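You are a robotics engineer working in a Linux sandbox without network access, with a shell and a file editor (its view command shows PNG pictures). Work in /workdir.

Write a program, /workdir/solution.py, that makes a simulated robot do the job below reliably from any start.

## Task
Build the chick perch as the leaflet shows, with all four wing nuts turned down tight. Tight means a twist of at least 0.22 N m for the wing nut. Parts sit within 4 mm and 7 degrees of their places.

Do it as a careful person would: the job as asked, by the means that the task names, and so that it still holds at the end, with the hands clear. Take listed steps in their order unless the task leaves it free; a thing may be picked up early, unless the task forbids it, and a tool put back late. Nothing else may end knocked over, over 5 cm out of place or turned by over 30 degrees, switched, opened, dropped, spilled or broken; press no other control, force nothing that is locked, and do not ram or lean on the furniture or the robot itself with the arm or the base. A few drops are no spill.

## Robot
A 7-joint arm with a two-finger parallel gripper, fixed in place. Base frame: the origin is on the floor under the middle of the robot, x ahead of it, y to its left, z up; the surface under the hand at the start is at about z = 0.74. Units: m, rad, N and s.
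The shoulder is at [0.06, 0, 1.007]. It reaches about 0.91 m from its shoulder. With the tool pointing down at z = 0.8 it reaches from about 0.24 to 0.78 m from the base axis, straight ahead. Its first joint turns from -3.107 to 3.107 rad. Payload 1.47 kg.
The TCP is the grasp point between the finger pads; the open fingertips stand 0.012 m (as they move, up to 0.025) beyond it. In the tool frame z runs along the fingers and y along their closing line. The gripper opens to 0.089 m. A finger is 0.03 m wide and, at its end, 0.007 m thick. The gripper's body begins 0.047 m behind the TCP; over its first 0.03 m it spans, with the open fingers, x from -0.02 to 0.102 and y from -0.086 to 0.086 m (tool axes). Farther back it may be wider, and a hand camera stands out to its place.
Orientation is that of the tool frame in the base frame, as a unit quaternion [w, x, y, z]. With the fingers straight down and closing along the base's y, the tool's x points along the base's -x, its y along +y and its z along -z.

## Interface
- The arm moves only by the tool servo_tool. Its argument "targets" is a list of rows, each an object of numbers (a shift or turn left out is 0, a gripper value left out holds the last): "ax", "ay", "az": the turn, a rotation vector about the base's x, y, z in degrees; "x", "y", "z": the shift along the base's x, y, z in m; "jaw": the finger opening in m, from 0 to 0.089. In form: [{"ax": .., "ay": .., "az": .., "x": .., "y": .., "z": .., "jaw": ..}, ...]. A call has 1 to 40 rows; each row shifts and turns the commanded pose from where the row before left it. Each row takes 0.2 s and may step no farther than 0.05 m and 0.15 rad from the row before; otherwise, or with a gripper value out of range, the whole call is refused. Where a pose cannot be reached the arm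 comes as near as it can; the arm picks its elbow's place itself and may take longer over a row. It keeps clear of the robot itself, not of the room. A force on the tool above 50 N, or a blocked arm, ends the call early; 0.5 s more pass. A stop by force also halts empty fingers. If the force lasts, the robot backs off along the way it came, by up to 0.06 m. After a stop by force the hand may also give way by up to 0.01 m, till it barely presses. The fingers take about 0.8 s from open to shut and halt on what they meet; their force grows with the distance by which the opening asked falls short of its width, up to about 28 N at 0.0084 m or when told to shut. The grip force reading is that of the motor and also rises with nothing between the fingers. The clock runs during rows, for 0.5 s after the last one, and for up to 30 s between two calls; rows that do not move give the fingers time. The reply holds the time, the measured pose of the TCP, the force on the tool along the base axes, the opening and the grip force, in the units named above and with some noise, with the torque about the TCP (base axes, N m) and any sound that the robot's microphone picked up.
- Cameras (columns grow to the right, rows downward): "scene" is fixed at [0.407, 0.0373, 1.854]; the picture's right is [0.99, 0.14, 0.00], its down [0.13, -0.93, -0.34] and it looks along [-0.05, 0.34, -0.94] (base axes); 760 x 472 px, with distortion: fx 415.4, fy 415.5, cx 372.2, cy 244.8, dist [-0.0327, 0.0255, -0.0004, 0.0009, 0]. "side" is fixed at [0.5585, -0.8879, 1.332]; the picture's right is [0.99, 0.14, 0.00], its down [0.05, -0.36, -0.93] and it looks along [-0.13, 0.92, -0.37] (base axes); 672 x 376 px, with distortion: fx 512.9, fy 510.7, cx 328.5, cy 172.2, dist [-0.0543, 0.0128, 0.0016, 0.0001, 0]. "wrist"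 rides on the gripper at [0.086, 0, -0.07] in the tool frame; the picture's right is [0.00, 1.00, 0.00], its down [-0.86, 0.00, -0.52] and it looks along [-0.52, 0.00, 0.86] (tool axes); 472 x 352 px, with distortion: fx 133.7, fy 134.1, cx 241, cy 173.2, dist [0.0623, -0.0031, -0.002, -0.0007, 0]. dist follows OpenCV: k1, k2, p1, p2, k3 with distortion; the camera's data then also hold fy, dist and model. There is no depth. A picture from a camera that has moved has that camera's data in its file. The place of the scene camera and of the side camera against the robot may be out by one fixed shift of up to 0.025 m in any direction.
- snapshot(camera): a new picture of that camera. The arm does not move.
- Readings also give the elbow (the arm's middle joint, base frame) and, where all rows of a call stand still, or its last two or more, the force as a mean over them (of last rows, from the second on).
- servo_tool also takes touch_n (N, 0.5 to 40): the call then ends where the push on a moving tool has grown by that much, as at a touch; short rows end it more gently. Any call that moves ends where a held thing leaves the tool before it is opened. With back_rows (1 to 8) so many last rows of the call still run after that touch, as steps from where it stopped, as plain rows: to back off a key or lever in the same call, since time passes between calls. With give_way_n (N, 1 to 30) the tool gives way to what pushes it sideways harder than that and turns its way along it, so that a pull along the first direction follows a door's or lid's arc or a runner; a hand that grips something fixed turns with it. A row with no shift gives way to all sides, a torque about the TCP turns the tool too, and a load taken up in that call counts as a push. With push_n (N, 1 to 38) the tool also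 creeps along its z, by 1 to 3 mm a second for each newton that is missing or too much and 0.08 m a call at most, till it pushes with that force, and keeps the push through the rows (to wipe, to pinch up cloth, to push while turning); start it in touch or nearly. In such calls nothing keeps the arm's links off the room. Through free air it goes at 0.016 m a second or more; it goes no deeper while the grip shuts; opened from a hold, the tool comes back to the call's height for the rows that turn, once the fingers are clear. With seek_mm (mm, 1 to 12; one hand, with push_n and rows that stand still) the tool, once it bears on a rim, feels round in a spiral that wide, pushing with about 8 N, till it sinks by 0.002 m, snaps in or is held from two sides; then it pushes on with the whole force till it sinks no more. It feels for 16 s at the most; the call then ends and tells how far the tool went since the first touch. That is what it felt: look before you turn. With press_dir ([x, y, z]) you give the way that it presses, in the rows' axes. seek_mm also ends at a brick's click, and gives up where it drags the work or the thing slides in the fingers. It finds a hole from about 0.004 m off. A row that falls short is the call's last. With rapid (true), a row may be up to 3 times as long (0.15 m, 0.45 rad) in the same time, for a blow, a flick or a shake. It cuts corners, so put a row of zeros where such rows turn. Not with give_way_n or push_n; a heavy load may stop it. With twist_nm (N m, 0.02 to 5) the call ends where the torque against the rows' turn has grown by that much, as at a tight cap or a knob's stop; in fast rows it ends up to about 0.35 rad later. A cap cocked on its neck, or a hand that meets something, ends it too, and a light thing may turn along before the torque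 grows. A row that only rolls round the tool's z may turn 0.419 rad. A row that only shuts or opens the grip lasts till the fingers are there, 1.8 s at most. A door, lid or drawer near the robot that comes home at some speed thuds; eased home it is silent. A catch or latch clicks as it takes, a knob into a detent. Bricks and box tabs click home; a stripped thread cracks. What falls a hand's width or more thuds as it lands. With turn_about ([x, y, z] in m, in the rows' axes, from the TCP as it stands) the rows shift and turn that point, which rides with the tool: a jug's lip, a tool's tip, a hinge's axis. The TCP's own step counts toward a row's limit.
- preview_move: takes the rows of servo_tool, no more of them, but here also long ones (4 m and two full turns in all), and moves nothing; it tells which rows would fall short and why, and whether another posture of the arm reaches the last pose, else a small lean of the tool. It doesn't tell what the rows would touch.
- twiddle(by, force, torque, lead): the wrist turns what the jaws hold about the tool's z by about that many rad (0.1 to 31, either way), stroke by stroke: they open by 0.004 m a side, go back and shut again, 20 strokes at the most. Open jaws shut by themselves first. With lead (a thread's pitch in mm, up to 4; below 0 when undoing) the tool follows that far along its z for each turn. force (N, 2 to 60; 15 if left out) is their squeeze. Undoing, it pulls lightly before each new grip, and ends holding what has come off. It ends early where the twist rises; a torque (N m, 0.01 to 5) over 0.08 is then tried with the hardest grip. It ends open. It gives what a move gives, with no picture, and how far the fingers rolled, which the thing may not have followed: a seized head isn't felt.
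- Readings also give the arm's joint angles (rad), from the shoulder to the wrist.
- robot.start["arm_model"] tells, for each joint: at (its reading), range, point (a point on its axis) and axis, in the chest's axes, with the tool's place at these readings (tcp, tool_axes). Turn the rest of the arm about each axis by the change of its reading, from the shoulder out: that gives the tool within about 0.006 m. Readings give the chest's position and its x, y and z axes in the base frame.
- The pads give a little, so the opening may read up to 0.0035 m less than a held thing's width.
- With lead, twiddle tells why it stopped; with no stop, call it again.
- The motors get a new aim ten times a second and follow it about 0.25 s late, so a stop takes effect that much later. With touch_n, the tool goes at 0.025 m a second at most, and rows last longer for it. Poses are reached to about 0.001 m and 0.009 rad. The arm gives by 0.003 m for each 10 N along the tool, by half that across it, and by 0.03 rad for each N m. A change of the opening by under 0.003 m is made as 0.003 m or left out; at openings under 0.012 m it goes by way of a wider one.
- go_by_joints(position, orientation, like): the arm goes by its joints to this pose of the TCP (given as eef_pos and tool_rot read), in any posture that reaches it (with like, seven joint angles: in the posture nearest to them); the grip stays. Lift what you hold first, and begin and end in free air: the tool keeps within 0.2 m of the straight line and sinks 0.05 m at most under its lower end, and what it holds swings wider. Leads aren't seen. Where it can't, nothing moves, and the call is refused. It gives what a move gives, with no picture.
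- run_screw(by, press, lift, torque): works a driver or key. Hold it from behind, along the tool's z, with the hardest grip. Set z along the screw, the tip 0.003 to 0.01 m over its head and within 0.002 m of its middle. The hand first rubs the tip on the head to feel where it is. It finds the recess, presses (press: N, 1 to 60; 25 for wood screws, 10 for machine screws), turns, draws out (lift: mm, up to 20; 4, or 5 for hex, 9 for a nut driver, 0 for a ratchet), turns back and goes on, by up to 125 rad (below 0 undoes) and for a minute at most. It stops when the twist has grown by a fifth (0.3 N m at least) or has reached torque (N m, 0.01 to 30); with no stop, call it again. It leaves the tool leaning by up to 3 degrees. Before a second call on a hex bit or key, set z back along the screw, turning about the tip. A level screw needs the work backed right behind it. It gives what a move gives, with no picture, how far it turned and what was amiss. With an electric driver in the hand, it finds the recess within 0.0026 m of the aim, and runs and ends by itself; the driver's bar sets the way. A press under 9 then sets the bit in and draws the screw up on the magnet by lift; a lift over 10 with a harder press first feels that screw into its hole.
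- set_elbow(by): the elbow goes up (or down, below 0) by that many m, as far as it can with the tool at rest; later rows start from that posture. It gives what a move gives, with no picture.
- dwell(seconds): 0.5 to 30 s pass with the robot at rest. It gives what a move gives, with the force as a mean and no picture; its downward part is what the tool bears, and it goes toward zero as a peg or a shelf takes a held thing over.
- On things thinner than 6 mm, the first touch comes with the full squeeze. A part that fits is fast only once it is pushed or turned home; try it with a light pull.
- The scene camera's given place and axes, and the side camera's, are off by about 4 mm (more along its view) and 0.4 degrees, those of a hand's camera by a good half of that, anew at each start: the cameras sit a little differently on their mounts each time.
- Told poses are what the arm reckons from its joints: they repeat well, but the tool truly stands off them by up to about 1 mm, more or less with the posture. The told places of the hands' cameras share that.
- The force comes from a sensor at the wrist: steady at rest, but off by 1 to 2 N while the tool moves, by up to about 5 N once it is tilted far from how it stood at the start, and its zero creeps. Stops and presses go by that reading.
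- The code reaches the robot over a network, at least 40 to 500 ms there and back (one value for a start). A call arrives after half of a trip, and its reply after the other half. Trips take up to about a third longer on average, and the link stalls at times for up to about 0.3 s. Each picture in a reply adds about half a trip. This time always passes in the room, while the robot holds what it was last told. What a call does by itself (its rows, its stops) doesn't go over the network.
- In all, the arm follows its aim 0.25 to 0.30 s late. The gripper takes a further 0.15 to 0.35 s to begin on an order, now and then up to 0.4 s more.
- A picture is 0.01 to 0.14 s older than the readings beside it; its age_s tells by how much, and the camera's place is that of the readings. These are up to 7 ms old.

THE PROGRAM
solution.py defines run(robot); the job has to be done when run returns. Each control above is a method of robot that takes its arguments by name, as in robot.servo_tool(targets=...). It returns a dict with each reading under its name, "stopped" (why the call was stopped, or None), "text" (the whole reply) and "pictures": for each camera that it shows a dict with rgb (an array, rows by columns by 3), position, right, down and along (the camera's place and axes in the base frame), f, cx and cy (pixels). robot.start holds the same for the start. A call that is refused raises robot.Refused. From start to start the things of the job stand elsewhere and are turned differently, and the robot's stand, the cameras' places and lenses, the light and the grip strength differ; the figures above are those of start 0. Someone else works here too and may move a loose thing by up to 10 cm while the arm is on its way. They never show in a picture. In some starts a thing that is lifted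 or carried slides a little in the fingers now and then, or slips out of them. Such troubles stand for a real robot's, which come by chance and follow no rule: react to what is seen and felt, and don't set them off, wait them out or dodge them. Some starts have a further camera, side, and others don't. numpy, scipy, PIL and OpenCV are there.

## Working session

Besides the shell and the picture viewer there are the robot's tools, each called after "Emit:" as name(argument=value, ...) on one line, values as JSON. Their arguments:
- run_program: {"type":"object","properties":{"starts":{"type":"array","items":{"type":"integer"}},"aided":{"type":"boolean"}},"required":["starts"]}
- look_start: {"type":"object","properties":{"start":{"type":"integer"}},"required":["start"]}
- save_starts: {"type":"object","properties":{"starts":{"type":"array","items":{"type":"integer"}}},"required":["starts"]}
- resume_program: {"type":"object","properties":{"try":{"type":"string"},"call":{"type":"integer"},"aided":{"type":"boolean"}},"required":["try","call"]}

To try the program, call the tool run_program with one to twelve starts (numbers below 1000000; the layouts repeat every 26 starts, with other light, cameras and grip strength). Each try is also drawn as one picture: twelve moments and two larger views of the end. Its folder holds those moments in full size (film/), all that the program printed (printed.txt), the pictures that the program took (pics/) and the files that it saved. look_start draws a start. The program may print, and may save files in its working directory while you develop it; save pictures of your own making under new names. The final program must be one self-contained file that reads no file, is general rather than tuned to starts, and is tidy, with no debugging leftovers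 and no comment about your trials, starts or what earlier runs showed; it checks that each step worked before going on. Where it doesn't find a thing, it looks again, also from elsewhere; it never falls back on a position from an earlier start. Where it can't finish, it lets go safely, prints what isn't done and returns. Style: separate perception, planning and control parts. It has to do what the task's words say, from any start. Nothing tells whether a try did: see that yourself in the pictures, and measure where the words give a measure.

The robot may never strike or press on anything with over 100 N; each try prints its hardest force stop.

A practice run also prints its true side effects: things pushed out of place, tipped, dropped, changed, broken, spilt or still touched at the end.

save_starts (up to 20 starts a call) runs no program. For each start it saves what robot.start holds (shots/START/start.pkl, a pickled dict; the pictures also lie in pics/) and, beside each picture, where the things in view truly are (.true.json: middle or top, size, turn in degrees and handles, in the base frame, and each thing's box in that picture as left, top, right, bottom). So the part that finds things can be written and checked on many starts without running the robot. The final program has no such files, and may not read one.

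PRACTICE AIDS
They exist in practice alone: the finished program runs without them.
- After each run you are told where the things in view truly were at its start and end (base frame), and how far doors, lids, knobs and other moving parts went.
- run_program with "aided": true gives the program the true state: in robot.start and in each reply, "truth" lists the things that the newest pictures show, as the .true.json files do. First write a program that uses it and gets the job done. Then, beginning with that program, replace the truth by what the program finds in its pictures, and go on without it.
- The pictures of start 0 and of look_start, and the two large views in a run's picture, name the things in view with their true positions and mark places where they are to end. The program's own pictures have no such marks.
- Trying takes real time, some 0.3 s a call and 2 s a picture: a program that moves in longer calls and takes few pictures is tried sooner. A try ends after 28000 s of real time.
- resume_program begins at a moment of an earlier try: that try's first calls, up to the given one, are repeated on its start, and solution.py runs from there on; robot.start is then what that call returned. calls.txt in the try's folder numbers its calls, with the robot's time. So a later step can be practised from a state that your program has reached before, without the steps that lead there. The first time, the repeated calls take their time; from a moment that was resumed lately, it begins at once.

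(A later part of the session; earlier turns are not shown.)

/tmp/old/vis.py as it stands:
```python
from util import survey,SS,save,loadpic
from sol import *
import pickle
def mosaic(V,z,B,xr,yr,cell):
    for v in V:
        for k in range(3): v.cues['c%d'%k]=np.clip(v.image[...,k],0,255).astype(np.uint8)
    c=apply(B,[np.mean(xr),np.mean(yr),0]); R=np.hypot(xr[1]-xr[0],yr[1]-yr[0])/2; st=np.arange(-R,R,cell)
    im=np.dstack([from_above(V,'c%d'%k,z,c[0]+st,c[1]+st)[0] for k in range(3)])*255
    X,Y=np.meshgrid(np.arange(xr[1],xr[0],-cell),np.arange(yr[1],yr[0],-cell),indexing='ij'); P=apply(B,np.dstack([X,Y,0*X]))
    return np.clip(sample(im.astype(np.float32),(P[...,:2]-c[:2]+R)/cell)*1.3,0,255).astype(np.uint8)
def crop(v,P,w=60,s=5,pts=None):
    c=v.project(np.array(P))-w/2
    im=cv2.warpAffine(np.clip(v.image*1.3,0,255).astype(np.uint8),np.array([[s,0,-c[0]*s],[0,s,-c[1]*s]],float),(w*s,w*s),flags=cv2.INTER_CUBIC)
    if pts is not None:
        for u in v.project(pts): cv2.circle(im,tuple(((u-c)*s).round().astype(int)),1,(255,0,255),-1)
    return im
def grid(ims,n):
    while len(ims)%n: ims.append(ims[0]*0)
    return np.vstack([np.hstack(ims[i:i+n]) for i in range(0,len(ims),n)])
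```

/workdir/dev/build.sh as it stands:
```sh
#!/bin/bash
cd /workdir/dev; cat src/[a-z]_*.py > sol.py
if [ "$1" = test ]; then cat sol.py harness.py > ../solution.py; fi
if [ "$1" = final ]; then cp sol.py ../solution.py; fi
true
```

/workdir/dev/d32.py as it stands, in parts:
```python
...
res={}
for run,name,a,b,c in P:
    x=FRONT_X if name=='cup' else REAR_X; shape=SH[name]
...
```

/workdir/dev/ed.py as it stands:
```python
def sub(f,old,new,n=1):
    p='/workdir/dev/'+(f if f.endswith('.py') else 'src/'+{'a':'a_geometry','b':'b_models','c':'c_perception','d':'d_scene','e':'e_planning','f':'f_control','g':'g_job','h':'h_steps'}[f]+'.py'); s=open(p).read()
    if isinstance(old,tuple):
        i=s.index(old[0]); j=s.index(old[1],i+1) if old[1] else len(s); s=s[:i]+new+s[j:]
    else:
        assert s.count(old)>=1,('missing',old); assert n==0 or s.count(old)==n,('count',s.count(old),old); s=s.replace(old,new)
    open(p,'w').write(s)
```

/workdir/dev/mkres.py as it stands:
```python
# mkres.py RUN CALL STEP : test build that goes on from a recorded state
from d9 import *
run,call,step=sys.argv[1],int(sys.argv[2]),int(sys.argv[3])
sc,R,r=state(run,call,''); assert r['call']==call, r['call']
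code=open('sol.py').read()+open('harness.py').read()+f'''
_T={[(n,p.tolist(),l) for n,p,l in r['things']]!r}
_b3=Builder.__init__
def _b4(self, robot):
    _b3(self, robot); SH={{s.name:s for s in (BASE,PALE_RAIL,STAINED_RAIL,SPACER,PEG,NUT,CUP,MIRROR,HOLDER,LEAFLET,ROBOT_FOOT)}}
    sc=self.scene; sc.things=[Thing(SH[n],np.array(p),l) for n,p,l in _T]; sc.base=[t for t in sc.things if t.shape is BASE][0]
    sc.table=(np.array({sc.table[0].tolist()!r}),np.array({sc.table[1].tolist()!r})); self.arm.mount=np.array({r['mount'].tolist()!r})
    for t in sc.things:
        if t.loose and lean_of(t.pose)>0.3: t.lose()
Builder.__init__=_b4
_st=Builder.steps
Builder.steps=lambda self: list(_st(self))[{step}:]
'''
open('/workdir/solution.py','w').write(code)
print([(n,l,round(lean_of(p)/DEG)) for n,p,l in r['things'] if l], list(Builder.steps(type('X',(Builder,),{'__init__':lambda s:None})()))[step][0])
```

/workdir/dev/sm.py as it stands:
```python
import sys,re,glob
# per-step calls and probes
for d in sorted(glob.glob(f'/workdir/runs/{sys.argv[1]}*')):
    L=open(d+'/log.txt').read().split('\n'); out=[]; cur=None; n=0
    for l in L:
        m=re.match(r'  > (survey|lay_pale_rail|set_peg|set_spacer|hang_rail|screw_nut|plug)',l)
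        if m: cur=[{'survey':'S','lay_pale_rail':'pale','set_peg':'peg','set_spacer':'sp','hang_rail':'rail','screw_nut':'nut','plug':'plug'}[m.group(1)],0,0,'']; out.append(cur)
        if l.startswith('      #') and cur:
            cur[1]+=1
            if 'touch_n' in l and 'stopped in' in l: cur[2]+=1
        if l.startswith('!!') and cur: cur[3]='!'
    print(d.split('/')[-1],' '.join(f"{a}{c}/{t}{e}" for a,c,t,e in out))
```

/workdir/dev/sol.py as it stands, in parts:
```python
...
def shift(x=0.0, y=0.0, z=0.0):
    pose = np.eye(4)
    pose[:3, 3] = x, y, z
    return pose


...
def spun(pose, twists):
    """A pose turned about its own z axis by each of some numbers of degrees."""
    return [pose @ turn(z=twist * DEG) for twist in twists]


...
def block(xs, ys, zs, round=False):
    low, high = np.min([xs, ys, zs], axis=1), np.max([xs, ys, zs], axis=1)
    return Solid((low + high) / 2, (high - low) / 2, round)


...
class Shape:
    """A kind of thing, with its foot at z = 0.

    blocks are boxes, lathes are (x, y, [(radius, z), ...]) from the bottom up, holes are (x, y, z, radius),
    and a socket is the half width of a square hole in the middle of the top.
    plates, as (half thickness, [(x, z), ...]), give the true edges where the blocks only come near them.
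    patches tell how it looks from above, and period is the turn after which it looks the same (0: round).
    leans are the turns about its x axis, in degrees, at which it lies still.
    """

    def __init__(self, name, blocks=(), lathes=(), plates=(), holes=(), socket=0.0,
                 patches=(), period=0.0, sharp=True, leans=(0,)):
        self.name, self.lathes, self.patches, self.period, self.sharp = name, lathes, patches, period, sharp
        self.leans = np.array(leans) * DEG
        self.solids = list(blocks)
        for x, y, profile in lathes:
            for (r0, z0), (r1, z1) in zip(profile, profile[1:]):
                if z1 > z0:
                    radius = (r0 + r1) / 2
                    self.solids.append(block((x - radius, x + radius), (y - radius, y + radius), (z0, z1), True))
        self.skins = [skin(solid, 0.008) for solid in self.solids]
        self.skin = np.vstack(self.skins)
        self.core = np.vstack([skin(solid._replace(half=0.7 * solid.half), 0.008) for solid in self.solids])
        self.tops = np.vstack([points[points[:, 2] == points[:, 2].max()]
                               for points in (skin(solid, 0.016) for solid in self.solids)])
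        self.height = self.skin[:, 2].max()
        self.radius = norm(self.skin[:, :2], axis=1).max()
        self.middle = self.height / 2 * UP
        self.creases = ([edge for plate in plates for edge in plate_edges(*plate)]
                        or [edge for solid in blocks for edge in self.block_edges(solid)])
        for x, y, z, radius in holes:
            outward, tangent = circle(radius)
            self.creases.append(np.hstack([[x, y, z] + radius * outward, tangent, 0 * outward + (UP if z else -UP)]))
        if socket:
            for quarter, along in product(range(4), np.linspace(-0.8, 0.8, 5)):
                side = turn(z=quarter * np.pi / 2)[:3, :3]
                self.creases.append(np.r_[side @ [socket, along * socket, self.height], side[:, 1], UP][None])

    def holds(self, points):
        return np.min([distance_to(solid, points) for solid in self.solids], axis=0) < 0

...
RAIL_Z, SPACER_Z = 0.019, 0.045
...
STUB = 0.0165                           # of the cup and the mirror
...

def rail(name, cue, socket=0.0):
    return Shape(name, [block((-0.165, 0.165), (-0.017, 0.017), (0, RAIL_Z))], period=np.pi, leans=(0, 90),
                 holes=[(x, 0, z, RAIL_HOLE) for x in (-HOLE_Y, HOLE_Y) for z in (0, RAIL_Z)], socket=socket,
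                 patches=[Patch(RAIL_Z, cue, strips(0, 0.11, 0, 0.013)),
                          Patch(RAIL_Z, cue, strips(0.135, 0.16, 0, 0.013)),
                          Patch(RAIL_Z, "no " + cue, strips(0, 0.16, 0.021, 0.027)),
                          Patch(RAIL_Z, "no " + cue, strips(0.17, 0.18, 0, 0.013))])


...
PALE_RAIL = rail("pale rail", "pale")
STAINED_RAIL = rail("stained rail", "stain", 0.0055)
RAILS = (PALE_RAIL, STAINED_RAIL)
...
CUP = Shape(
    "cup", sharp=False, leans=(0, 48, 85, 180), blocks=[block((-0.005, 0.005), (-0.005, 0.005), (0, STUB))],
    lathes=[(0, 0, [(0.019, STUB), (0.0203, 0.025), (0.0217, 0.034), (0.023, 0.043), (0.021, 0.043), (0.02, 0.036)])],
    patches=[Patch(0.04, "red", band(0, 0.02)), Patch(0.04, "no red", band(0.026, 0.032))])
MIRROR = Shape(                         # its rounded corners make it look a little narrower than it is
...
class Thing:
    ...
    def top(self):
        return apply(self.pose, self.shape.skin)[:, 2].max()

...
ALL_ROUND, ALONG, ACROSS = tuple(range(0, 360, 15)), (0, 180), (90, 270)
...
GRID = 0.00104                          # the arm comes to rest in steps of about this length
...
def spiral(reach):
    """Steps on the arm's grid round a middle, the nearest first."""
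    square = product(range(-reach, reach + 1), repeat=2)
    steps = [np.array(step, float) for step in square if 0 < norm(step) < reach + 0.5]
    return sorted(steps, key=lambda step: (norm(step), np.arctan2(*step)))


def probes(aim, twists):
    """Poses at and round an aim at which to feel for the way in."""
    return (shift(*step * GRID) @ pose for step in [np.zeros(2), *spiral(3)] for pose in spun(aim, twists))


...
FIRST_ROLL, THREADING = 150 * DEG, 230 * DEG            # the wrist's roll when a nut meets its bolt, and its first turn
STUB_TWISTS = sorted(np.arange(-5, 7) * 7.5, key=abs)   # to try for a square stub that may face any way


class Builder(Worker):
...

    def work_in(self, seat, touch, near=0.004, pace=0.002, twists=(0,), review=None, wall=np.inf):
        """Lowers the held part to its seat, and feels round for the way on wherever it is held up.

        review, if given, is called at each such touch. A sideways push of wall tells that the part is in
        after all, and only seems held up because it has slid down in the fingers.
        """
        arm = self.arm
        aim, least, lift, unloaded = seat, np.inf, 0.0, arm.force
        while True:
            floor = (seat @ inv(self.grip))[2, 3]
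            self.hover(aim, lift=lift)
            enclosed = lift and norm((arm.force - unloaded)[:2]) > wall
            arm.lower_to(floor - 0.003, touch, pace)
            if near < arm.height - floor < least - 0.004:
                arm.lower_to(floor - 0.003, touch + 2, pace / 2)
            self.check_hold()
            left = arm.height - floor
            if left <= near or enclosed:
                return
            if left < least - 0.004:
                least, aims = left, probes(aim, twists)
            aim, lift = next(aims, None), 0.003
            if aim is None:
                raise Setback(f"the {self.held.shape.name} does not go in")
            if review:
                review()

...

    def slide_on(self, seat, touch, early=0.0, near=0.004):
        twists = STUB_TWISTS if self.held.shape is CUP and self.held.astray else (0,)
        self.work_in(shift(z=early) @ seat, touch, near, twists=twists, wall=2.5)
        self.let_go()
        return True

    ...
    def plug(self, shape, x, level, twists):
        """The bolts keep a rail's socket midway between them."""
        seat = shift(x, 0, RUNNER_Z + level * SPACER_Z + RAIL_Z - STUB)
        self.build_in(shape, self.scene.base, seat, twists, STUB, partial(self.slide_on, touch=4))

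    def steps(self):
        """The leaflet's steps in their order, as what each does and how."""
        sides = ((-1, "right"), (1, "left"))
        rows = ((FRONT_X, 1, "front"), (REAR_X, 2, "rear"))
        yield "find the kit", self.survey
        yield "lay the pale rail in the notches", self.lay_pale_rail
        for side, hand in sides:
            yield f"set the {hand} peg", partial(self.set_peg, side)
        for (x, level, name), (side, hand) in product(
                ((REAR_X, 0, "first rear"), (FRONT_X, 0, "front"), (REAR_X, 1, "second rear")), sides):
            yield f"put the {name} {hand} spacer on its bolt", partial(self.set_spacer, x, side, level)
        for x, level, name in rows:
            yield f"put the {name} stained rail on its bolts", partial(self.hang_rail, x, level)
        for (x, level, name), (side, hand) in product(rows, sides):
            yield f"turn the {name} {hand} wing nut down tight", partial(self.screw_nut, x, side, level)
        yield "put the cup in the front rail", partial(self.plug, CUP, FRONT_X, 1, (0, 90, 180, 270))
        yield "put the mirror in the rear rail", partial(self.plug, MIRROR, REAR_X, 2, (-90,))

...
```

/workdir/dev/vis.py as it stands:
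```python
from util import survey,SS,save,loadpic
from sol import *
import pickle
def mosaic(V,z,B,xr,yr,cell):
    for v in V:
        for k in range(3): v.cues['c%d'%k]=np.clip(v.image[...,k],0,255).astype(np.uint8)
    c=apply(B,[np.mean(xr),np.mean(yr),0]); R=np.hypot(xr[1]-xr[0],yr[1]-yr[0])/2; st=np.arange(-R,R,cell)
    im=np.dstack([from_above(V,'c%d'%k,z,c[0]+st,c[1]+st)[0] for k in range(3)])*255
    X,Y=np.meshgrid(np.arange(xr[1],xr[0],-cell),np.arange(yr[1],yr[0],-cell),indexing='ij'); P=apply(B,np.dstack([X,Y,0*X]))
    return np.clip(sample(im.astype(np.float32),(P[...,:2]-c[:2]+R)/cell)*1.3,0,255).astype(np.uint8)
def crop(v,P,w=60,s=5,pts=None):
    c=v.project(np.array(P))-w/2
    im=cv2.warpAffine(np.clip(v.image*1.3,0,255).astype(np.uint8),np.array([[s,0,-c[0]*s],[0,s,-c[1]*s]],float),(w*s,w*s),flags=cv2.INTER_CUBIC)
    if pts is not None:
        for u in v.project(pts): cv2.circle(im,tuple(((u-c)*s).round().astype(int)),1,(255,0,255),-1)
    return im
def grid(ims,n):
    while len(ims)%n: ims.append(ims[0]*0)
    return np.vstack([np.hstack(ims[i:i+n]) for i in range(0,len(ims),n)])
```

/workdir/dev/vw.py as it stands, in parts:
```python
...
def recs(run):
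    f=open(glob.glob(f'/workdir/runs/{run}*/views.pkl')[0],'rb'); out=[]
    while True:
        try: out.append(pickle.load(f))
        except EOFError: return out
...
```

```bash
cd /workdir/dev; cat >> d32.py <<'EOF'
print()
EOF
sed -i 's/^for run,name,a,b,c in P:/for run,name,a,b,c in [p for p in P if int(p[0][:3])>=int(sys.argv[1])]:/' d32.py; OMP_NUM_THREADS=1 python3 d32.py 38 | grep -E "_held|_nom'|'nom'|cur_kept"; python3 sm.py 040 | sed 's/S[0-9].*nut[0-9/!]* plug/ plug/'; python3 sm.py 038 | sed 's/S[0-9].*nut[0-9/!]* plug/ plug/'; awk '/> plug/{f=1} f' /workdir/runs/040_start1036/log.txt | head -60 | cut -c1-220
```

```text
('cup', '_held') 15 mean [-0.49 -0.36] sd [0.75 0.79] rms 1.24 worst [1.66 1.76 1.87 2.61]
('cup', '_nom') 15 mean [-0.15 -0.43] sd [0.53 0.62] rms 0.93 worst [1.23 1.27 1.35 1.54]
('cup', 'cur_kept') 15 mean [ 0.45 -0.06] sd [0.71 1.13] rms 1.41 worst [1.83 2.07 2.29 2.39]
('cup', 'cur_nom') 15 mean [0.48 0.09] sd [0.74 1.37] rms 1.63 worst [2.15 2.28 2.35 3.56]
('cup', 'four_nom') 15 mean [0.48 0.05] sd [0.74 1.33] rms 1.60 worst [2.17 2.31 2.37 3.33]
('cup', 'nom') 15 mean [ 0.34 -0.07] sd [0.62 1.14] rms 1.34 worst [1.37 1.85 2.48 2.89]
('cup', 'plain_nom') 15 mean [0.48 0.06] sd [0.74 1.32] rms 1.59 worst [2.15 2.29 2.35 3.25]
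('mirror', '_held') 16 mean [0.   0.29] sd [0.36 0.73] rms 0.87 worst [1.3  1.33 1.47 1.7 ]
('mirror', '_nom') 16 mean [ 0.1  -0.48] sd [0.77 0.65] rms 1.13 worst [1.37 1.8  1.86 2.15]
('mirror', 'cur_kept') 16 mean [-0.11 -0.88] sd [0.54 0.81] rms 1.32 worst [1.6  1.8  1.96 2.  ]
('mirror', 'cur_nom') 16 mean [-0.1  -0.75] sd [0.55 0.82] rms 1.24 worst [1.51 1.69 1.83 1.99]
('mirror', 'four_nom') 16 mean [-0.1  -0.75] sd [0.55 0.81] rms 1.24 worst [1.51 1.69 1.85 1.94]
('mirror', 'nom') 16 mean [ 0.1  -0.77] sd [0.62 0.89] rms 1.34 worst [1.64 1.73 1.84 2.32]
('mirror', 'plain_nom') 16 mean [-0.1  -0.75] sd [0.55 0.82] rms 1.24 worst [1.51 1.69 1.83 1.99]
040_start1008  plug17/1 plug34/5
040_start1035  plug17/1 plug18/1
040_start1036  plug141/40! plug40/2 plug25/4
040_start1038  plug13/1 plug23/1
040_start1039  plug41/9 plug15/0!
040_start1044  plug18/3 plug29/5
040_start227  plug50/17 plug26/4
040_start230  plug104/40! plug13/1 plug17/1
038_start215  plug13/1 plug17/1
038_start216  plug13/1 plug16/1
038_start217  plug15/1 plug21/3
038_start218  plug23/5 plug26/4
038_start223  plug13/1 plug15/1
038_start225  plug16/1 plug15/1
038_start226  plug15/1 plug18/1
038_start227 S51/0
038_start228  plug14/1 plug21/1! plug16/1
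038_start230 S45/0 pale16/3 peg21/1 peg21/1 sp14/0 sp13/1 sp13/1 sp13/1 sp13/1 sp13/1 rail17/1 rail18/1 nut8/0! nut25/1 nut8/0! nut28/1 nut20/2! nut14/2! nut13/2! nut7/0! nut13/2! nut7/0! nut15/2! nut8/0!
038_start232  plug12/1 plug18/1
  > plug cup    t=1203
  > fetch cup   t=1203
    grasp cost 0.1 open 61 lean 0
  > locate cup t=1203
      #516 servo 1 [0. 0. 0. 0.] [0.089]  -> [232.  617.6 947.9] F [0.28, -0.58, 0.25] T [0.08, 0.08, -0.02] g 0.0888 q [ 86  37 -17  11  71]  
      #517 servo 23 [ 282.5 -359.4  -91.3   31.6]   -> [514.8 258.2 856.7] F [0.62, -0.17, 0.16] T [0.04, 0.07, 0.0] g 0.0888 q [ 56  14 -27  11  -8]  
    view 132 #518
    fit cup 1 score 0.96 moved [0.1 0.5 0.3] [ 0.  0. -0.] err[ 1.1 -0.7  0. ] yaw0.0 tilt0
    spot cup [0.95]
    grasp cost 0.1 open 61 lean 0
  > take cup   t=1210
      #519 servo 1 [0. 0. 0. 0.] [0.061]  -> [514.8 258.2 856.8] F [0.35, -0.34, 0.36] T [0.03, 0.06, 0.0] g 0.0607 q [ 56  14 -27  11  -8]  
      #520 servo 10 [ 62.9  34.4 -22.1 -29.5]   -> [577.2 292.5 835.1] F [0.41, -0.28, 0.05] T [0.05, 0.06, -0.02] g 0.0607 q [ 52  35 -27  19  17]  
    view 133 #521
    fit cup 2 score 0.80 moved [0.  0.1 0.4] [-0. -0.  0.] err[ 1.1 -0.6  0.4] yaw0.0 tilt0
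    fit cup 1 score 0.65 moved [0.  0.3 0. ] [-0. -0.  0.] err[ 0.8 -0.3  0.4] yaw0.0 tilt0
      #522 servo 8 [ -0.1   0.1 -21.    0. ]  {'touch_n': 4} -> [577.6 293.2 814.4] F [0.3, -0.3, 0.3] T [0.03, 0.05, -0.01] g 0.0607 q [ 51  37 -26  20  17]  
      #523 servo 1 [0. 0. 0. 0.] [0.0]  -> [577.6 293.1 814.6] F [0.21, -0.3, 0.42] T [0.02, 0.04, -0.01] g 0.0439 q [ 51  37 -26  20  17]  
      #524 servo 5 [ 0.  -0.2 24.5  0. ]  {'touch_n': 8} -> [577.4 292.5 838.9] F [0.2, -0.4, 0.3] T [0.03, 0.04, -0.02] g 0.0439 q [ 52  35 -28  19  17]  
  > present base   t=1221
      #525 servo 30 [-316.7  126.9   90.5   89.9]   -> [260.5 419.9 928.9] F [0.43, -0.16, 0.03] T [0.03, 0.02, -0.01] g 0.0439 q [ 81   2 -17   1 -26]  
    view 134 #526
    fit cup 1 score 0.52 moved [0.1 0.1 0.7] [0. 0. 0.] err[0.4 0.2 0.4] yaw0.0 tilt0
    fit base 1 score 0.93 moved [ 0.1 -0.  -0.4] [-0. -0.  0.] 
      #527 servo 4 [  0.1  50.1 -16.1   0. ]   -> [260.9 469.8 913.5] F [0.34, 0.0, -0.18] T [0.02, 0.05, -0.01] g 0.0439 q [ 86  12 -20   5 -27]  
      #528 servo 4 [  0.   0. -13.   0.]  {'touch_n': 3} -> [261.1 470.  899.3] F [0.3, -0.5, 0.0] T [0.04, 0.07, -0.02] g 0.0439 q [ 85  13 -20   6 -27]  
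    view 135 #529
    fit cup 1 score 0.61 moved [ 0.   0.  -0.6] [0. 0. 0.] err[-0.   0.3 -0.8] yaw0.0 tilt0
    fit base 2 score 0.79 moved [-0.1  0.1 -0.1] [-0. -0.  0.] 
  > work_in    t=1231
      #530 servo 13 [  0.   0. -26.   0.]  {'touch_n': 4} -> [260.9 470.3 893.4] F [0.3, -0.3, 0.6] T [0.03, 0.07, -0.01] g 0.0439 q [ 85  13 -19   6 -28] stopped in row 6: the force on the tool changed by as much a 
      #531 servo 19 [  0.    0.  -18.9   0. ]  {'touch_n': 6} -> [261.1 470.7 893.3] F [0.2, -0.3, 0.8] T [0.01, 0.05, -0.01] g 0.0439 q [ 85  13 -19   6 -28] stopped in row 6: the force on the tool changed by as much a 
      #532 servo 6 [-0.1 -0.5  3.   0. ]   -> [260.  469.2 896.3] F [0.4, -0.34, 0.05] T [0.04, 0.1, -0.01] g 0.0439 q [ 85  13 -19   6 -27]  
      #533 servo 2 [0.3 0.  0.  0. ]   -> [260.1 469.2 896.3] F [0.5, -0.4, 0.1] T [0.04, 0.09, -0.01] g 0.0439 q [ 85  13 -19   6 -27]  
      #534 servo 11 [  0.    0.  -21.8   0. ]  {'touch_n': 4} -> [260.8 469.2 893.3] F [0.2, -0.3, 0.6] T [0.0, 0.04, -0.02] g 0.0439 q [ 85  13 -19   6 -27] stopped in row 5: the force on the tool changed by as much a 
      #535 servo 6 [-1.3 -0.   3.   0. ]   -> [259.3 469.5 896.4] F [0.4, -0.35, 0.06] T [0.03, 0.06, -0.01] g 0.0439 q [ 85  13 -19   5 -27]  
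      #536 servo 2 [-0.   0.3 -0.1  0. ]   -> [260.  470.  896.4] F [0.3, -0.3, 0.0] T [0.02, 0.06, -0.02] g 0.0439 q [ 85  13 -19   5 -27]  
      #537 servo 11 [  0.    0.  -21.9   0. ]  {'touch_n': 4} -> [259.6 469.9 893.2] F [0.3, -0.1, 0.8] T [0.01, 0.06, -0.01] g 0.0439 q [ 85  13 -19   5 -27] stopped in row 4: the force on the tool changed by as much a 
      #538 servo 6 [1.  0.7 3.  0. ]   -> [260.3 470.6 896. ] F [0.27, -0.25, 0.11] T [0.03, 0.06, -0.01] g 0.0439 q [ 85  13 -19   5 -27]  
      #539 servo 2 [-0.   0.3  0.  -0. ]   -> [260.3 470.6 896. ] F [0.2, -0.4, 0.1] T [0.03, 0.05, -0.02] g 0.0439 q [ 85  13 -19   5 -27]  
      #540 servo 11 [  0.    0.  -21.7   0. ]  {'touch_n': 4} -> [260.6 471.5 893.3] F [0.3, 0.0, 0.4] T [-0.01, 0.08, -0.01] g 0.0439 q [ 84  13 -19   5 -27] stopped in row 4: the force on the tool changed by as much a 
      #541 servo 6 [ 1.  -1.3  3.   0. ]   -> [262.  469.9 896.2] F [0.37, -0.49, 0.12] T [0.06, 0.08, -0.01] g 0.0439 q [ 84  13 -19   5 -27]  
      #542 servo 2 [-0.   0.3  0.  -0. ]   -> [262.  469.9 896.2] F [0.4, -0.5, 0.2] T [0.04, 0.08, -0.01] g 0.0439 q [ 84  13 -19   5 -27]  
      #543 servo 11 [  0.    0.  -21.8   0. ]  {'touch_n': 4} -> [262.1 470.2 893.3] F [0.3, -0.5, 0.6] T [0.04, 0.07, -0.01] g 0.0439 q [ 84  13 -18   5 -27] stopped in row 5: the force on the tool changed by as much a 
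      #544 servo 6 [-1.1 -1.3  3.   0. ]   -> [260.5 468.5 896.3] F [0.5, -0.32, 0.17] T [0.01, 0.09, -0.01] g 0.0439 q [ 84  13 -18   5 -27]  
      #545 servo 2 [-0.   0.3  0.  -0. ]   -> [260.5 468.5 896.3] F [0.6, -0.3, 0.1] T [0.03, 0.11, -0.01] g 0.0439 q [ 84  13 -18   5 -27]  
      #546 servo 11 [  0.    0.  -21.8   0. ]  {'touch_n': 4} -> [260.9 469.  893.1] F [0.4, -0.2, 0.9] T [0.03, 0.06, -0.01] g 0.0439 q [ 84  13 -18   5 -27] stopped in row 4: the force on the tool changed by as much a 
      #547 servo 6 [-1.  -0.3  3.   0. ]   -> [259.5 468.6 895.9] F [0.57, -0.32, 0.16] T [0.02, 0.1, -0.01] g 0.0439 q [ 84  13 -18   5 -27]  
      #548 servo 2 [-0.   0.3  0.  -0. ]   -> [259.5 468.6 895.9] F [0.6, -0.3, 0.1] T [0.03, 0.11, -0.01] g 0.0439 q [ 84  13 -18   5 -27]  
      #549 servo 11 [  0.    0.  -21.6   0. ]  {'touch_n': 4} -> [259.9 469.1 893. ] F [0.4, -0.2, 0.7] T [0.01, 0.07, 0.0] g 0.0439 q [ 84  13 -18   5 -27] stopped in row 4: the force on the tool changed by as much a 
      #550 servo 6 [0.  1.8 3.  0. ]   -> [259.5 470.6 896.3] F [0.44, -0.21, 0.16] T [0.04, 0.06, -0.01] g 0.0439 q [ 84  13 -18   5 -26]  
      #551 servo 2 [ 0.   0.  -0.3 -0. ]   -> [259.5 470.6 896.3] F [0.5, -0.2, 0.1] T [0.01, 0.08, -0.01] g 0.0439 q [ 84  13 -18   5 -26]  
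      #552 servo 2 [ 0.   0.  -0.3 -0. ]   -> [260.  470.5 895.2] F [0.4, -0.2, 0.1] T [0.02, 0.07, -0.01] g 0.0439 q [ 84  13 -18   5 -26]  
      #553 servo 2 [-0.   0.3  0.  -0. ]   -> [260.  470.5 895.3] F [0.4, -0.3, 0.4] T [0.02, 0.07, 0.0] g 0.0439 q [ 84  13 -18   5 -26]  
      #554 servo 11 [  0.    0.  -21.5   0. ]  {'touch_n': 4} -> [260.  471.3 893.1] F [0.3, -0.3, 0.8] T [0.02, 0.08, 0.0] g 0.0439 q [ 84  13 -18   5 -27] stopped in row 4: the force on the tool changed by as much a 
      #555 servo 6 [ 2.  -0.3  3.   0. ]   -> [261.4 471.2 895.9] F [0.36, -0.26, 0.26] T [0.02, 0.07, -0.01] g 0.0439 q [ 83  13 -18   5 -27]  
      #556 servo 2 [-0.   0.3  0.  -0. ]   -> [261.4 471.2 895.9] F [0.3, -0.3, 0.1] T [0.01, 0.06, -0.01] g 0.0439 q [ 83  13 -18   5 -27]  
      #557 servo 11 [  0.    0.  -21.6   0. ]  {'touch_n': 4} -> [261.5 471.6 893. ] F [0.4, -0.4, 0.7] T [0.05, 0.11, 0.0] g 0.0439 q [ 83  13 -17   5 -27] stopped in row 4: the force on the tool changed by as much a 
      #558 servo 6 [ 0.  -2.4  3.   0. ]   -> [261.7 468.2 896.2] F [0.4, -0.28, 0.09] T [0.0, 0.08, -0.01] g 0.0439 q [ 83  13 -17   5 -27]  
      #559 servo 2 [-0.   0.3 -0.2 -0. ]   -> [261.7 468.2 896.2] F [0.4, -0.2, 0.1] T [0.0, 0.08, -0.01] g 0.0439 q [ 83  13 -17   5 -27]  
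```

```bash
cd /workdir/dev; cat > d33.py <<'EOF'
from vw import *
import os
for d in sorted(glob.glob('/workdir/runs/0[234]*')):
    run=os.path.basename(d)
    if int(run[:3])<26 or not os.path.exists(d+'/views.pkl'): continue
    R=recs(run)
    if not R or not R[-1]['truth']: continue
    ys=[]; ry=None
    for r in R:
        for t in r['truth'] or []:
            if t['name']=='treat cup':
                k=(round(t['yaw']),round(t['tilt']),t['centre'][2])
                if not ys or k[:2]!=ys[-1][:2]: ys.append(k)
            if t['name']=='stained rail' and t['centre'][2]>0.82: ry=t['yaw']
    if ry is not None and ys: print(run,'rail',ry,'rel %.0f'%((ys[-1][0]-ry+45)%90-45),ys[-7:])
EOF
OMP_NUM_THREADS=1 python3 d33.py
```

```text
026_start133 rail 135.0 rel 0 [(-45, 0, 0.784), (45, 0, 0.898)]
026_start143 rail 90.0 rel 0 [(-90, 0, 0.784), (0, 0, 0.899)]
026_start156 rail -45.0 rel 0 [(-45, 0, 0.784), (45, 0, 0.898)]
026_start157 rail 90.0 rel -1 [(-90, 0, 0.784), (-1, 0, 0.898)]
027_start160 rail 91.0 rel -1 [(-90, 0, 0.784)]
027_start161 rail 89.0 rel 1 [(-90, 0, 0.784)]
027_start162 rail -94.0 rel 4 [(-90, 0, 0.784)]
027_start163 rail 91.0 rel -1 [(-90, 0, 0.784)]
028_start164 rail 135.0 rel 44 [(-45, 0, 0.784), (-47, 0, 0.784), (-2, 0, 0.899), (-1, 0, 0.846)]
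028_start165 rail 90.0 rel -28 [(-90, 0, 0.784), (26, 85, 0.761), (-157, 1, 0.78), (-157, 0, 0.761), (-118, 0, 0.899)]
028_start166 rail -46.0 rel -30 [(-45, 0, 0.784), (-76, 48, 0.758)]
028_start167 rail 134.0 rel 1 [(-45, 0, 0.784)]
028_start169 rail 90.0 rel -29 [(-118, 178, 0.781), (-118, 180, 0.761), (-119, 180, 0.782), (-115, 179, 0.781), (-116, 180, 0.761), (-117, 179, 0.781), (-119, 179, 0.783)]
030_start167 rail -45.0 rel 0 [(-45, 0, 0.784), (45, 0, 0.898)]
030_start168 rail 135.0 rel 0 [(-45, 0, 0.784)]
030_start169 rail -90.0 rel 0 [(-90, 0, 0.784), (0, 0, 0.898)]
030_start179 rail 135.0 rel 0 [(-45, 0, 0.784), (45, 0, 0.899)]
030_start182 rail -45.0 rel 0 [(-45, 0, 0.784), (45, 0, 0.898)]
030_start183 rail 90.0 rel 0 [(-90, 0, 0.784), (0, 0, 0.899)]
030_start196 rail 135.0 rel 0 [(-45, 0, 0.784)]
030_start198 rail 90.0 rel 0 [(-90, 0, 0.784), (1, 0, 0.898), (0, 0, 0.869)]
031_start168 rail 135.0 rel 0 [(-45, 0, 0.784), (45, 0, 0.899), (46, 0, 0.87), (45, 0, 0.846)]
032_start168 rail 135.0 rel 0 [(-45, 0, 0.784), (45, 0, 0.899)]
033_start196 rail 135.0 rel 0 [(-45, 0, 0.784), (45, 0, 0.899)]
033_start210 rail 135.0 rel 0 [(-45, 0, 0.784), (45, 0, 0.898)]
033_start211 rail 135.0 rel 0 [(-45, 0, 0.784), (44, 0, 0.901), (45, 0, 0.846)]
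033_start212 rail 90.0 rel -1 [(-90, 0, 0.784), (0, 3, 0.905), (-1, 0, 0.846)]
033_start213 rail 90.0 rel 0 [(-90, 0, 0.784), (0, 0, 0.899)]
033_start214 rail 90.0 rel 0 [(-90, 0, 0.784), (0, 0, 0.898)]
033_start223 rail 135.0 rel 0 [(-45, 0, 0.784), (45, 0, 0.898)]
033_start229 rail 135.0 rel 0 [(-45, 0, 0.784), (45, 0, 0.898)]
033_start233 rail 135.0 rel 0 [(-45, 0, 0.784), (45, 0, 0.899)]
038_start215 rail 89.0 rel 0 [(-90, 0, 0.784), (-1, 0, 0.898)]
038_start216 rail 135.0 rel 0 [(-45, 0, 0.784), (45, 0, 0.899)]
038_start217 rail -90.0 rel 0 [(-90, 0, 0.784), (0, 0, 0.9)]
038_start218 rail -45.0 rel 0 [(-45, 0, 0.784), (45, 0, 0.899)]
038_start223 rail 135.0 rel 0 [(-45, 0, 0.784), (45, 0, 0.897)]
038_start225 rail -46.0 rel 0 [(-45, 0, 0.784), (44, 0, 0.899)]
038_start226 rail 135.0 rel 0 [(-45, 0, 0.784), (45, 0, 0.9)]
038_start228 rail 90.0 rel 0 [(-90, 0, 0.784), (0, 0, 0.898)]
038_start230 rail 135.0 rel 0 [(-45, 0, 0.784)]
038_start232 rail 90.0 rel 0 [(-90, 0, 0.784), (0, 1, 0.898), (0, 0, 0.846)]
039_start216 rail 135.0 rel 0 [(45, 0, 0.846)]
040_start1008 rail 90.0 rel 0 [(-90, 0, 0.784), (0, 0, 0.898)]
040_start1035 rail 135.0 rel 0 [(-45, 0, 0.784), (45, 0, 0.899)]
040_start1036 rail 135.0 rel -45 [(-45, 0, 0.784), (45, 0, 0.899), (-39, 16, 0.785), (-78, 85, 0.761), (-38, 1, 0.78), (-38, 0, 0.761), (0, 0, 0.898)]
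040_start1038 rail 90.0 rel 0 [(-90, 0, 0.784), (0, 0, 0.898)]
040_start1039 rail 135.0 rel 0 [(-45, 0, 0.784), (45, 2, 0.9), (45, 0, 0.846)]
040_start1044 rail 90.0 rel 0 [(-90, 0, 0.784), (0, 0, 0.9)]
040_start227 rail -90.0 rel 0 [(-90, 0, 0.784), (0, 0, 0.901)]
040_start230 rail 135.0 rel 0 [(-45, 0, 0.784), (45, 0, 0.899), (45, 1, 0.87), (-38, 7, 0.783), (-38, 0, 0.761), (45, 0, 0.898)]
```

```bash
cd /workdir/dev; cp -r src src_bak8; cat > e1.py <<'EOF'
from ed import sub
sub('b','''holes are (x, y, z, radius),
    and a socket is the half width of a square hole in the middle of the top.
''','''and holes are (x, y, z, radius).
''')
sub('b','''holes=(), socket=0.0,
                 patches=(), period=0.0, sharp=True, leans=(0,)):''','''holes=(), patches=(), period=0.0, sharp=True, leans=(0,)):''')
sub('b',('''        if socket:
''','''
    def holds'''),'')
sub('b','def rail(name, cue, socket=0.0):','def rail(name, cue):')
sub('b',' for z in (0, RAIL_Z)], socket=socket,',' for z in (0, RAIL_Z)],')
sub('b','rail("stained rail", "stain", 0.0055)','rail("stained rail", "stain")')
sub('b','''leans=(0, 48, 85, 180), blocks=[block((-0.005, 0.005), (-0.005, 0.005), (0, STUB))],
    lathes=[(0, 0, [(0.019, STUB), (0.0203, 0.025), (0.0217, 0.034), (0.023, 0.043), (0.021, 0.043), (0.02, 0.036)])],''',
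'''leans=(0, 48, 85, 180),
    lathes=[(0, 0, [(0.005, 0), (0.005, STUB), (0.019, STUB), (0.0203, 0.025), (0.0217, 0.034), (0.023, 0.043),
                    (0.021, 0.043), (0.02, 0.036)])],''')
sub('e','''def probes(aim, twists):''','''def probes(aim):''')
sub('e','''for step in [np.zeros(2), *spiral(3)] for pose in spun(aim, twists))''','''for step in [np.zeros(2), *spiral(3)])''')
sub('e','(shift(*step * GRID) @ pose for','(shift(*step * GRID) @ aim for')
sub('h','''STUB_TWISTS = sorted(np.arange(-5, 7) * 7.5, key=abs)   # to try for a square stub that may face any way
''','')
sub('h','pace=0.002, twists=(0,), review','pace=0.002, review')
sub('h','probes(aim, twists)','probes(aim)')
sub('h','''early=0.0, near=0.004):
        twists = STUB_TWISTS if self.held.shape is CUP and self.held.astray else (0,)
        self.work_in(shift(z=early) @ seat, touch, near, twists=twists, wall=2.5)''','''early=0.0, near=0.004, pace=0.002):
        self.work_in(shift(z=early) @ seat, touch, near, pace, wall=2.5)''')
sub('h','partial(self.slide_on, touch=4))','partial(self.slide_on, touch=2.5, pace=0.001))')
sub('h','FRONT_X, 1, (0, 90, 180, 270))','FRONT_X, 1, ALONG + ACROSS)')
EOF
python3 e1.py; ./build.sh test; awk 'length>120' sol.py; grep -n "view .* #" /workdir/runs/040_start1036/log.txt | sed -n '130,134p'; for s in 1036 230 227 1039; do echo $s; grep -n -B12 -m1 "> plug" /workdir/runs/040_start$s/log.txt | grep -E "view|plug|#" | cut -c1-70 | tail -4; done
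```

```text
877:    view 129 #494
888:    view 130 #501
905:    view 131 #515
913:    view 132 #518
920:    view 133 #521
1036
902-      #513 servo 1 [0. 0. 0. 0.] [0.048]  -> [231.8 617.6 918.3] F
903-      #514 servo 6 [ 0.  0. 30.  0.]  {'touch_n': 5} -> [232.  617
905-    view 131 #515
907:  > plug cup    t=1203
230
873-      #497 servo 1 [0. 0. 0. 0.] [0.048]  -> [231.  619.  917.8] F
874-      #498 servo 6 [ 0.  0. 30.  0.]  {'touch_n': 5} -> [231.1 619
876-    view 118 #499
878:  > plug cup    t=1156
227
978-      #572 servo 1 [0. 0. 0. 0.] [0.048]  -> [550.1 173.9 918. ] F
979-      #573 servo 6 [ 0.  0. 30.  0.]  {'touch_n': 5} -> [550.9 173
981-    view 142 #574
983:  > plug cup    t=1345
1039
1046-      #622 servo 1 [0. 0. 0. 0.] [0.048]  -> [299.3 547.7 918.2] 
1047-      #623 servo 6 [ 0.  0. 30.  0.]  {'touch_n': 5} -> [299.6 54
1049-    view 169 #624
1051:  > plug cup    t=1503
```

```bash
cd /workdir/dev; OMP_NUM_THREADS=1 python3 mkres.py 040_start1036 515 17; OMP_NUM_THREADS=1 python3 mkres.py 040_start1036 515 16
```

```text
[('cup', True, 0), ('mirror', True, 0)] put the mirror in the rear rail
[('cup', True, 0), ('mirror', True, 0)] put the cup in the front rail
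```

Emit:
resume_program(try="040_start1036", call=515, aided=true)

```text
start 1036: the program ran to its end; ended at 1351 s after 73 calls; force stops 0; side effects: none; picture: runs/041_start1036/film.png
truly, at the start (base frame, m): pale rail middle [0.074, 0.601, 0.749], turned 47.0 degrees; stained rail middle [0.022, 0.679, 0.749], turned 47.0 degrees; stained rail middle [-0.046, 0.763, 0.749], turned -130.0 degrees; round spacer middle [0.146, 0.348, 0.762], turned 85.0 degrees; round spacer middle [0.495, 0.227, 0.762], turned -167.0 degrees; round spacer middle [0.629, 0.426, 0.762], turned -166.0 degrees; round spacer middle [0.431, 0.191, 0.762], turned 50.0 degrees; round spacer middle [0.202, 0.296, 0.762], turned 54.0 degrees; round spacer middle [0.473, 0.326, 0.762], turned 76.0 degrees; wooden peg middle [0.423, 0.072, 0.767], turned -111.0 degrees; wooden peg middle [0.488, 0.47, 0.767], turned 70.0 degrees; treat cup middle [0.576, 0.293, 0.784], turned -45.0 degrees; small mirror middle [0.629, 0.24, 0.806], turned 45.0 degrees; wing nut middle [0.548, 0.154, 0.75], turned 97.0 degrees; wing nut middle [0.316, 0.187, 0.75], turned 165.0 degrees; wing nut middle [0.704, 0.241, 0.75], turned 76.0 degrees
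truly, at the end (base frame, m): pale rail middle [0.199, 0.409, 0.779], turned 135.0 degrees; stained rail middle [0.259, 0.47, 0.832], turned 135.0 degrees; stained rail middle [0.319, 0.529, 0.877], turned 135.0 degrees; round spacer middle [0.409, 0.441, 0.8], turned 66.0 degrees; round spacer middle [0.232, 0.617, 0.8], turned -115.0 degrees; round spacer middle [0.409, 0.441, 0.845], turned -150.0 degrees; round spacer middle [0.349, 0.381, 0.8], turned 93.0 degrees; round spacer middle [0.172, 0.558, 0.8], turned 68.0 degrees; round spacer middle [0.232, 0.617, 0.845], turned 106.0 degrees; wooden peg middle [0.111, 0.498, 0.779], turned -33.0 degrees; wooden peg middle [0.288, 0.321, 0.779], turned 88.0 degrees; treat cup middle [0.259, 0.47, 0.846], turned 45.0 degrees; small mirror middle [0.319, 0.529, 0.913], turned -45.0 degrees; wing nut middle [0.171, 0.558, 0.852], turned -160.0 degrees; wing nut middle [0.348, 0.381, 0.852], turned -10.0 degrees; wing nut middle [0.408, 0.441, 0.897], turned 171.0 degrees
The chick perch is built.
cpu 2 s, views 10, calls 73
```

```bash
cd /workdir/dev; grep -E "touch_n|>|fit|SEAT" /workdir/runs/041_start1036/log.txt | grep -vE "servo [0-9]+ \[.*\]   ->" | cut -c1-190
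```

```text
  > plug cup    t=0
  > fetch cup   t=0
  > locate cup t=0
      #1 servo 1 [0. 0. 0. 0.] [0.089]  -> [231.8 617.7 948.1] F [0.28, -0.58, 0.25] T [0.06, 0.07, -0.02] g 0.0888 q [ 86  37 -17  11  71]  
    fit cup 1 score 0.93 moved [-0.   0.7  0.3] [-0.  0. -0.] err[ 1.  -0.5 -0.1] yaw0.0 tilt0
  > take cup   t=1210
      #4 servo 1 [0. 0. 0. 0.] [0.061]  -> [514.2 258.5 856.6] F [0.4, -0.34, 0.33] T [0.03, 0.08, 0.0] g 0.0607 q [ 57  14 -28  11  -7]  
    fit cup 2 score 0.72 moved [-0.1  0.1  0.6] [ 0. -0.  0.] err[ 0.9 -0.5  0.5] yaw0.0 tilt0
    fit cup 1 score 0.56 moved [-0.2  0.3  0.1] [-0. -0.  0.] err[ 0.6 -0.4  0.7] yaw0.0 tilt0
      #7 servo 7 [ -0.1   0.  -20.7   0. ]  {'touch_n': 4} -> [577.3 292.4 813.4] F [0.2, -0.3, 0.2] T [0.02, 0.05, -0.02] g 0.0607 q [ 51  37 -27  20  17]  
      #8 servo 1 [0. 0. 0. 0.] [0.0]  -> [577.3 292.3 813.5] F [0.25, -0.3, 0.33] T [0.01, 0.05, -0.01] g 0.0439 q [ 51  37 -27  20  17]  
      #9 servo 6 [ 0.  0. 25.  0.]  {'touch_n': 8} -> [576.6 292.5 838.3] F [0.4, -0.4, 0.2] T [0.04, 0.08, -0.02] g 0.0439 q [ 52  35 -27  19  18]  
  > present base   t=1221
    fit cup 1 score 0.61 moved [ 0.1 -0.   0.9] [ 0. -0. -0.] err[0.8 0.4 0.5] yaw0.0 tilt0
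    fit base 1 score 0.93 moved [-0.3  0.1 -0.3] [-0. -0.  0.] 
      #13 servo 4 [  0.   0. -13.   0.]  {'touch_n': 3} -> [260.5 469.5 898.5] F [0.4, -0.3, 0.0] T [0.01, 0.07, -0.01] g 0.0439 q [ 86  13 -20   5 -27]  
    fit cup 1 score 0.68 moved [ 0.1  0.  -1.1] [0. 0. 0.] err[ 0.6 -0.1  0.3] yaw0.0 tilt0
    fit base 2 score 0.81 moved [ 0.1 -0.1 -0.1] [-0.  0.  0.] 
  > work_in     t=1232
      #15 servo 26 [  0.    0.  -25.4   0. ]  {'touch_n': 2.5} -> [260.5 469.8 892.4] F [0.4, -0.1, 0.4] T [-0.01, 0.08, -0.01] g 0.0439 q [ 85  13 -19   5 -27] stopped in row 9: the force o
      #16 servo 38 [  0.    0.  -18.7   0. ]  {'touch_n': 4.5} -> [260.6 470.  892.3] F [0.3, 0.0, 0.8] T [-0.01, 0.06, -0.02] g 0.0439 q [ 85  13 -19   5 -27] stopped in row 7: the force on
      #18 servo 22 [  0.    0.  -21.7   0. ]  {'touch_n': 2.5} -> [260.4 469.5 892.3] F [0.2, -0.4, 0.5] T [0.05, 0.03, -0.01] g 0.0439 q [ 85  13 -19   5 -27] stopped in row 5: the force on
      #21 servo 22 [  0.    0.  -21.8   0. ]  {'touch_n': 2.5} -> [258.8 470.1 888.4] F [-0.3, 1.1, -0.4] T [0.1, 0.07, -0.01] g 0.0439 q [ 85  13 -19   5 -27] stopped in row 9: the force on
      #25 servo 18 [  0.    0.  -17.7   0. ]  {'touch_n': 2.5} -> [259.4 470.6 883.2] F [-0.5, 0.6, -0.3] T [0.06, 0.16, -0.01] g 0.0439 q [ 85  14 -19   6 -27] stopped in row 10: the force 
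      #26 servo 19 [ 0.   0.  -9.5  0. ]  {'touch_n': 4.5} -> [259.4 470.7 875.3] F [-0.6, 0.5, 0.7] T [0.06, 0.1, -0.01] g 0.0439 q [ 84  14 -18   6 -27] stopped in row 19: the force on the
  > let_go t=1257
      #27 servo 1 [0. 0. 0. 0.] [0.054900000000000004]  -> [260.3 469.9 875.3] F [0.21, -0.05, 0.52] T [0.02, 0.1, -0.01] g 0.0548 q [ 84  14 -18   6 -27]  
      #28 servo 6 [-0.1  0.  26.3  0. ]  {'touch_n': 5} -> [260.7 470.4 901.9] F [0.5, -0.1, 0.3] T [-0.01, 0.09, -0.01] g 0.0548 q [ 84  12 -18   5 -26]  
  > confirm cup    t=1260
    SEAT cup score 0.63 at [260.8 470.  847.3] lean 0 off [0.6 1.2 0.4] 1 err[ 1.8 -0.   1.3] yaw0.0 tilt0
  > plug mirror    t=1260
  > fetch mirror   t=1260
  > locate mirror t=1260
      #30 servo 1 [0. 0. 0. 0.] [0.089]  -> [260.7 470.4 901.7] F [0.47, -0.13, 0.24] T [-0.02, 0.07, -0.01] g 0.0888 q [ 84  12 -18   5 -26]  
      #32 set_e 0 [0. 0. 0. 0.]  {'by': 0.1} -> [591.2 222.7 887.8] F [0.4, -0.1, 0.1] T [-0.01, 0.08, 0.02] g 0.0888 q [ 56  15 -32  26 -20]  
    fit mirror 1 score 0.98 moved [-0.1  0.2  0. ] [-0.  -0.   3.8] err[ 1.5 -0.3  0.2] yaw0.3 tilt0
  > take mirror   t=1269
      #34 servo 1 [0. 0. 0. 0.] [0.028]  -> [591.2 222.7 887.8] F [0.41, -0.19, 0.15] T [0.0, 0.07, 0.03] g 0.0281 q [ 56  15 -32  26 -20]  
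      #36 set_e 0 [0. 0. 0. 0.]  {'by': 0.1} -> [630.7 240.1 883.3] F [0.4, -0.3, 0.3] T [0.03, 0.07, 0.0] g 0.0281 q [ 39  35 -21  13 -30]  
    fit mirror 2 score 0.77 moved [-0.2 -0.   0.1] [0. 0. 0.] err[ 1.4 -0.4  0.3] yaw0.3 tilt0
    fit mirror 1 score 0.67 moved [-0.  -0.1  0. ] [ 0.  0. -0.] err[ 1.5 -0.5  0.4] yaw0.3 tilt0
      #38 servo 12 [ -0.1  -0.1 -33.1   0. ]  {'touch_n': 4} -> [630.8 239.9 849.8] F [0.5, -0.3, 0.4] T [0.02, 0.09, 0.0] g 0.0281 q [ 39  37 -20  14 -31]  
      #39 servo 1 [0. 0. 0. 0.] [0.0]  -> [630.7 240.  849.7] F [0.31, -0.26, 0.35] T [0.05, 0.1, 0.0] g 0.012 q [ 39  37 -20  14 -31]  
      #40 servo 6 [ 0.  0. 25.  0.]  {'touch_n': 8} -> [630.6 239.7 875.1] F [0.2, -0.3, -0.1] T [0.02, 0.04, 0.0] g 0.012 q [ 39  35 -21  13 -30]  
  > present base   t=1282
      #42 set_e 0 [0. 0. 0. 0.]  {'by': 0.1} -> [ 285.4  564.3 1008.9] F [0.3, -0.4, -0.2] T [0.03, 0.07, -0.01] g 0.012 q [ 78  28 -14   7 110]  
    fit mirror 1 score 0.91 moved [ 0.  -0.   0.1] [-0.  0.  0.] err[ 0.  -0.2 -0.4] yaw-0.0 tilt0
    fit base 1 score 0.85 moved [ 1.3 -0.4 -0.2] [-0.  -0.  -0.2] 
      #45 servo 4 [  0.   0. -13.   0.]  {'touch_n': 3} -> [322.7 528.3 979.9] F [0.5, -0.3, -0.1] T [0.03, 0.09, -0.01] g 0.012 q [ 75  24 -15   6 105]  
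    fit mirror 1 score 0.94 moved [0.1 0.1 0.2] [ 0.  -0.1 -0. ] err[ 0.2 -0.3 -0.2] yaw-0.4 tilt0
    fit base 2 score 0.89 moved [-0.7  0.6 -0.1] [-0.  -0.   0.1] 
  > work_in     t=1293
      #48 servo 27 [  0.    0.  -26.8   0. ]  {'touch_n': 2.5} -> [321.6 528.9 973.3] F [0.5, 0.0, 0.7] T [0.02, 0.02, 0.0] g 0.012 q [ 75  24 -15   6 105] stopped in row 10: the force on th
      #49 servo 39 [  0.   0. -19.   0.]  {'touch_n': 4.5} -> [321.6 529.  973.3] F [0.4, -0.1, 1.0] T [0.03, 0.04, -0.01] g 0.012 q [ 75  24 -15   6 105] stopped in row 7: the force on the 
      #51 servo 23 [  0.   0. -22.   0.]  {'touch_n': 2.5} -> [321.8 529.1 973.2] F [0.4, -0.1, 0.7] T [0.01, 0.07, 0.0] g 0.012 q [ 75  24 -15   6 105] stopped in row 6: the force on the to
      #53 servo 22 [  0.    0.  -21.9   0. ]  {'touch_n': 2.5} -> [319.9 528.8 972.1] F [0.3, -0.2, -0.1] T [0.02, 0.06, -0.01] g 0.012 q [ 75  24 -14   6 105] stopped in row 8: the force on
      #55 servo 21 [  0.    0.  -20.8   0. ]  {'touch_n': 2.5} -> [322.  530.1 973.3] F [0.4, -0.1, 0.7] T [0.03, 0.07, -0.01] g 0.012 q [ 75  24 -14   6 105] stopped in row 5: the force on 
      #57 servo 23 [  0.   0. -22.   0.]  {'touch_n': 2.5} -> [322.8 529.5 973.3] F [0.2, -0.4, 0.7] T [0.03, 0.09, -0.02] g 0.012 q [ 75  24 -14   6 105] stopped in row 5: the force on the 
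      #59 servo 23 [  0.   0. -22.   0.]  {'touch_n': 2.5} -> [321.7 527.9 973.3] F [0.4, -0.3, 0.6] T [0.01, 0.08, -0.01] g 0.012 q [ 75  24 -14   6 105] stopped in row 6: the force on the 
      #61 servo 23 [  0.   0. -22.   0.]  {'touch_n': 2.5} -> [320.1 528.2 971.8] F [-0.4, 0.8, 0.5] T [0.14, 0.1, 0.0] g 0.012 q [ 75  24 -14   6 105] stopped in row 7: the force on the too
      #63 servo 21 [  0.    0.  -20.5   0. ]  {'touch_n': 2.5} -> [321.  529.8 973.5] F [0.3, -0.5, 0.8] T [0.08, 0.05, -0.01] g 0.012 q [ 75  24 -14   6 105] stopped in row 5: the force on 
      #65 servo 23 [  0.    0.  -22.2   0. ]  {'touch_n': 2.5} -> [322.7 530.1 973.3] F [0.3, -0.2, 0.5] T [0.02, 0.05, -0.01] g 0.012 q [ 75  24 -14   6 105] stopped in row 6: the force on 
      #67 servo 23 [  0.   0. -22.   0.]  {'touch_n': 2.5} -> [323.5 527.8 973.4] F [0.2, -0.5, 0.8] T [0.01, 0.04, -0.01] g 0.012 q [ 74  24 -14   6 105] stopped in row 6: the force on the 
      #69 servo 23 [  0.    0.  -22.1   0. ]  {'touch_n': 2.5} -> [319.4 528.6 956.3] F [0.6, -0.1, 0.9] T [0.02, 0.09, 0.0] g 0.012 q [ 75  24 -14   6 105] stopped in row 23: the force on t
  > let_go t=1341
      #70 servo 1 [0. 0. 0. 0.] [0.023]  -> [319.4 528.5 956.3] F [0.53, -0.21, 0.52] T [0.05, 0.1, 0.0] g 0.0228 q [ 75  24 -14   6 105]  
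      #71 servo 8 [ 0.   0.  37.6  0. ]  {'touch_n': 5} -> [319.4 528.3 993.7] F [0.3, -0.3, 0.3] T [0.02, 0.06, -0.01] g 0.0228 q [ 74  23 -14   5 106]  
  > confirm mirror    t=1345
    SEAT mirror score 0.94 at [319.5 528.6 913.9] lean 0 off [-1.5 -0.3  0.3] 1 err[ 0.5 -0.4  0.9] yaw-0.5 tilt0
```

```bash
cd /workdir/dev; cat > e1.py <<'EOF'
from ed import sub
sub('h','least - 0.004','least - GRID',2)
EOF
python3 e1.py; ./build.sh test; OMP_NUM_THREADS=1 python3 mkres.py 040_start1036 515 16
```

```text
[('cup', True, 0), ('mirror', True, 0)] put the cup in the front rail
```

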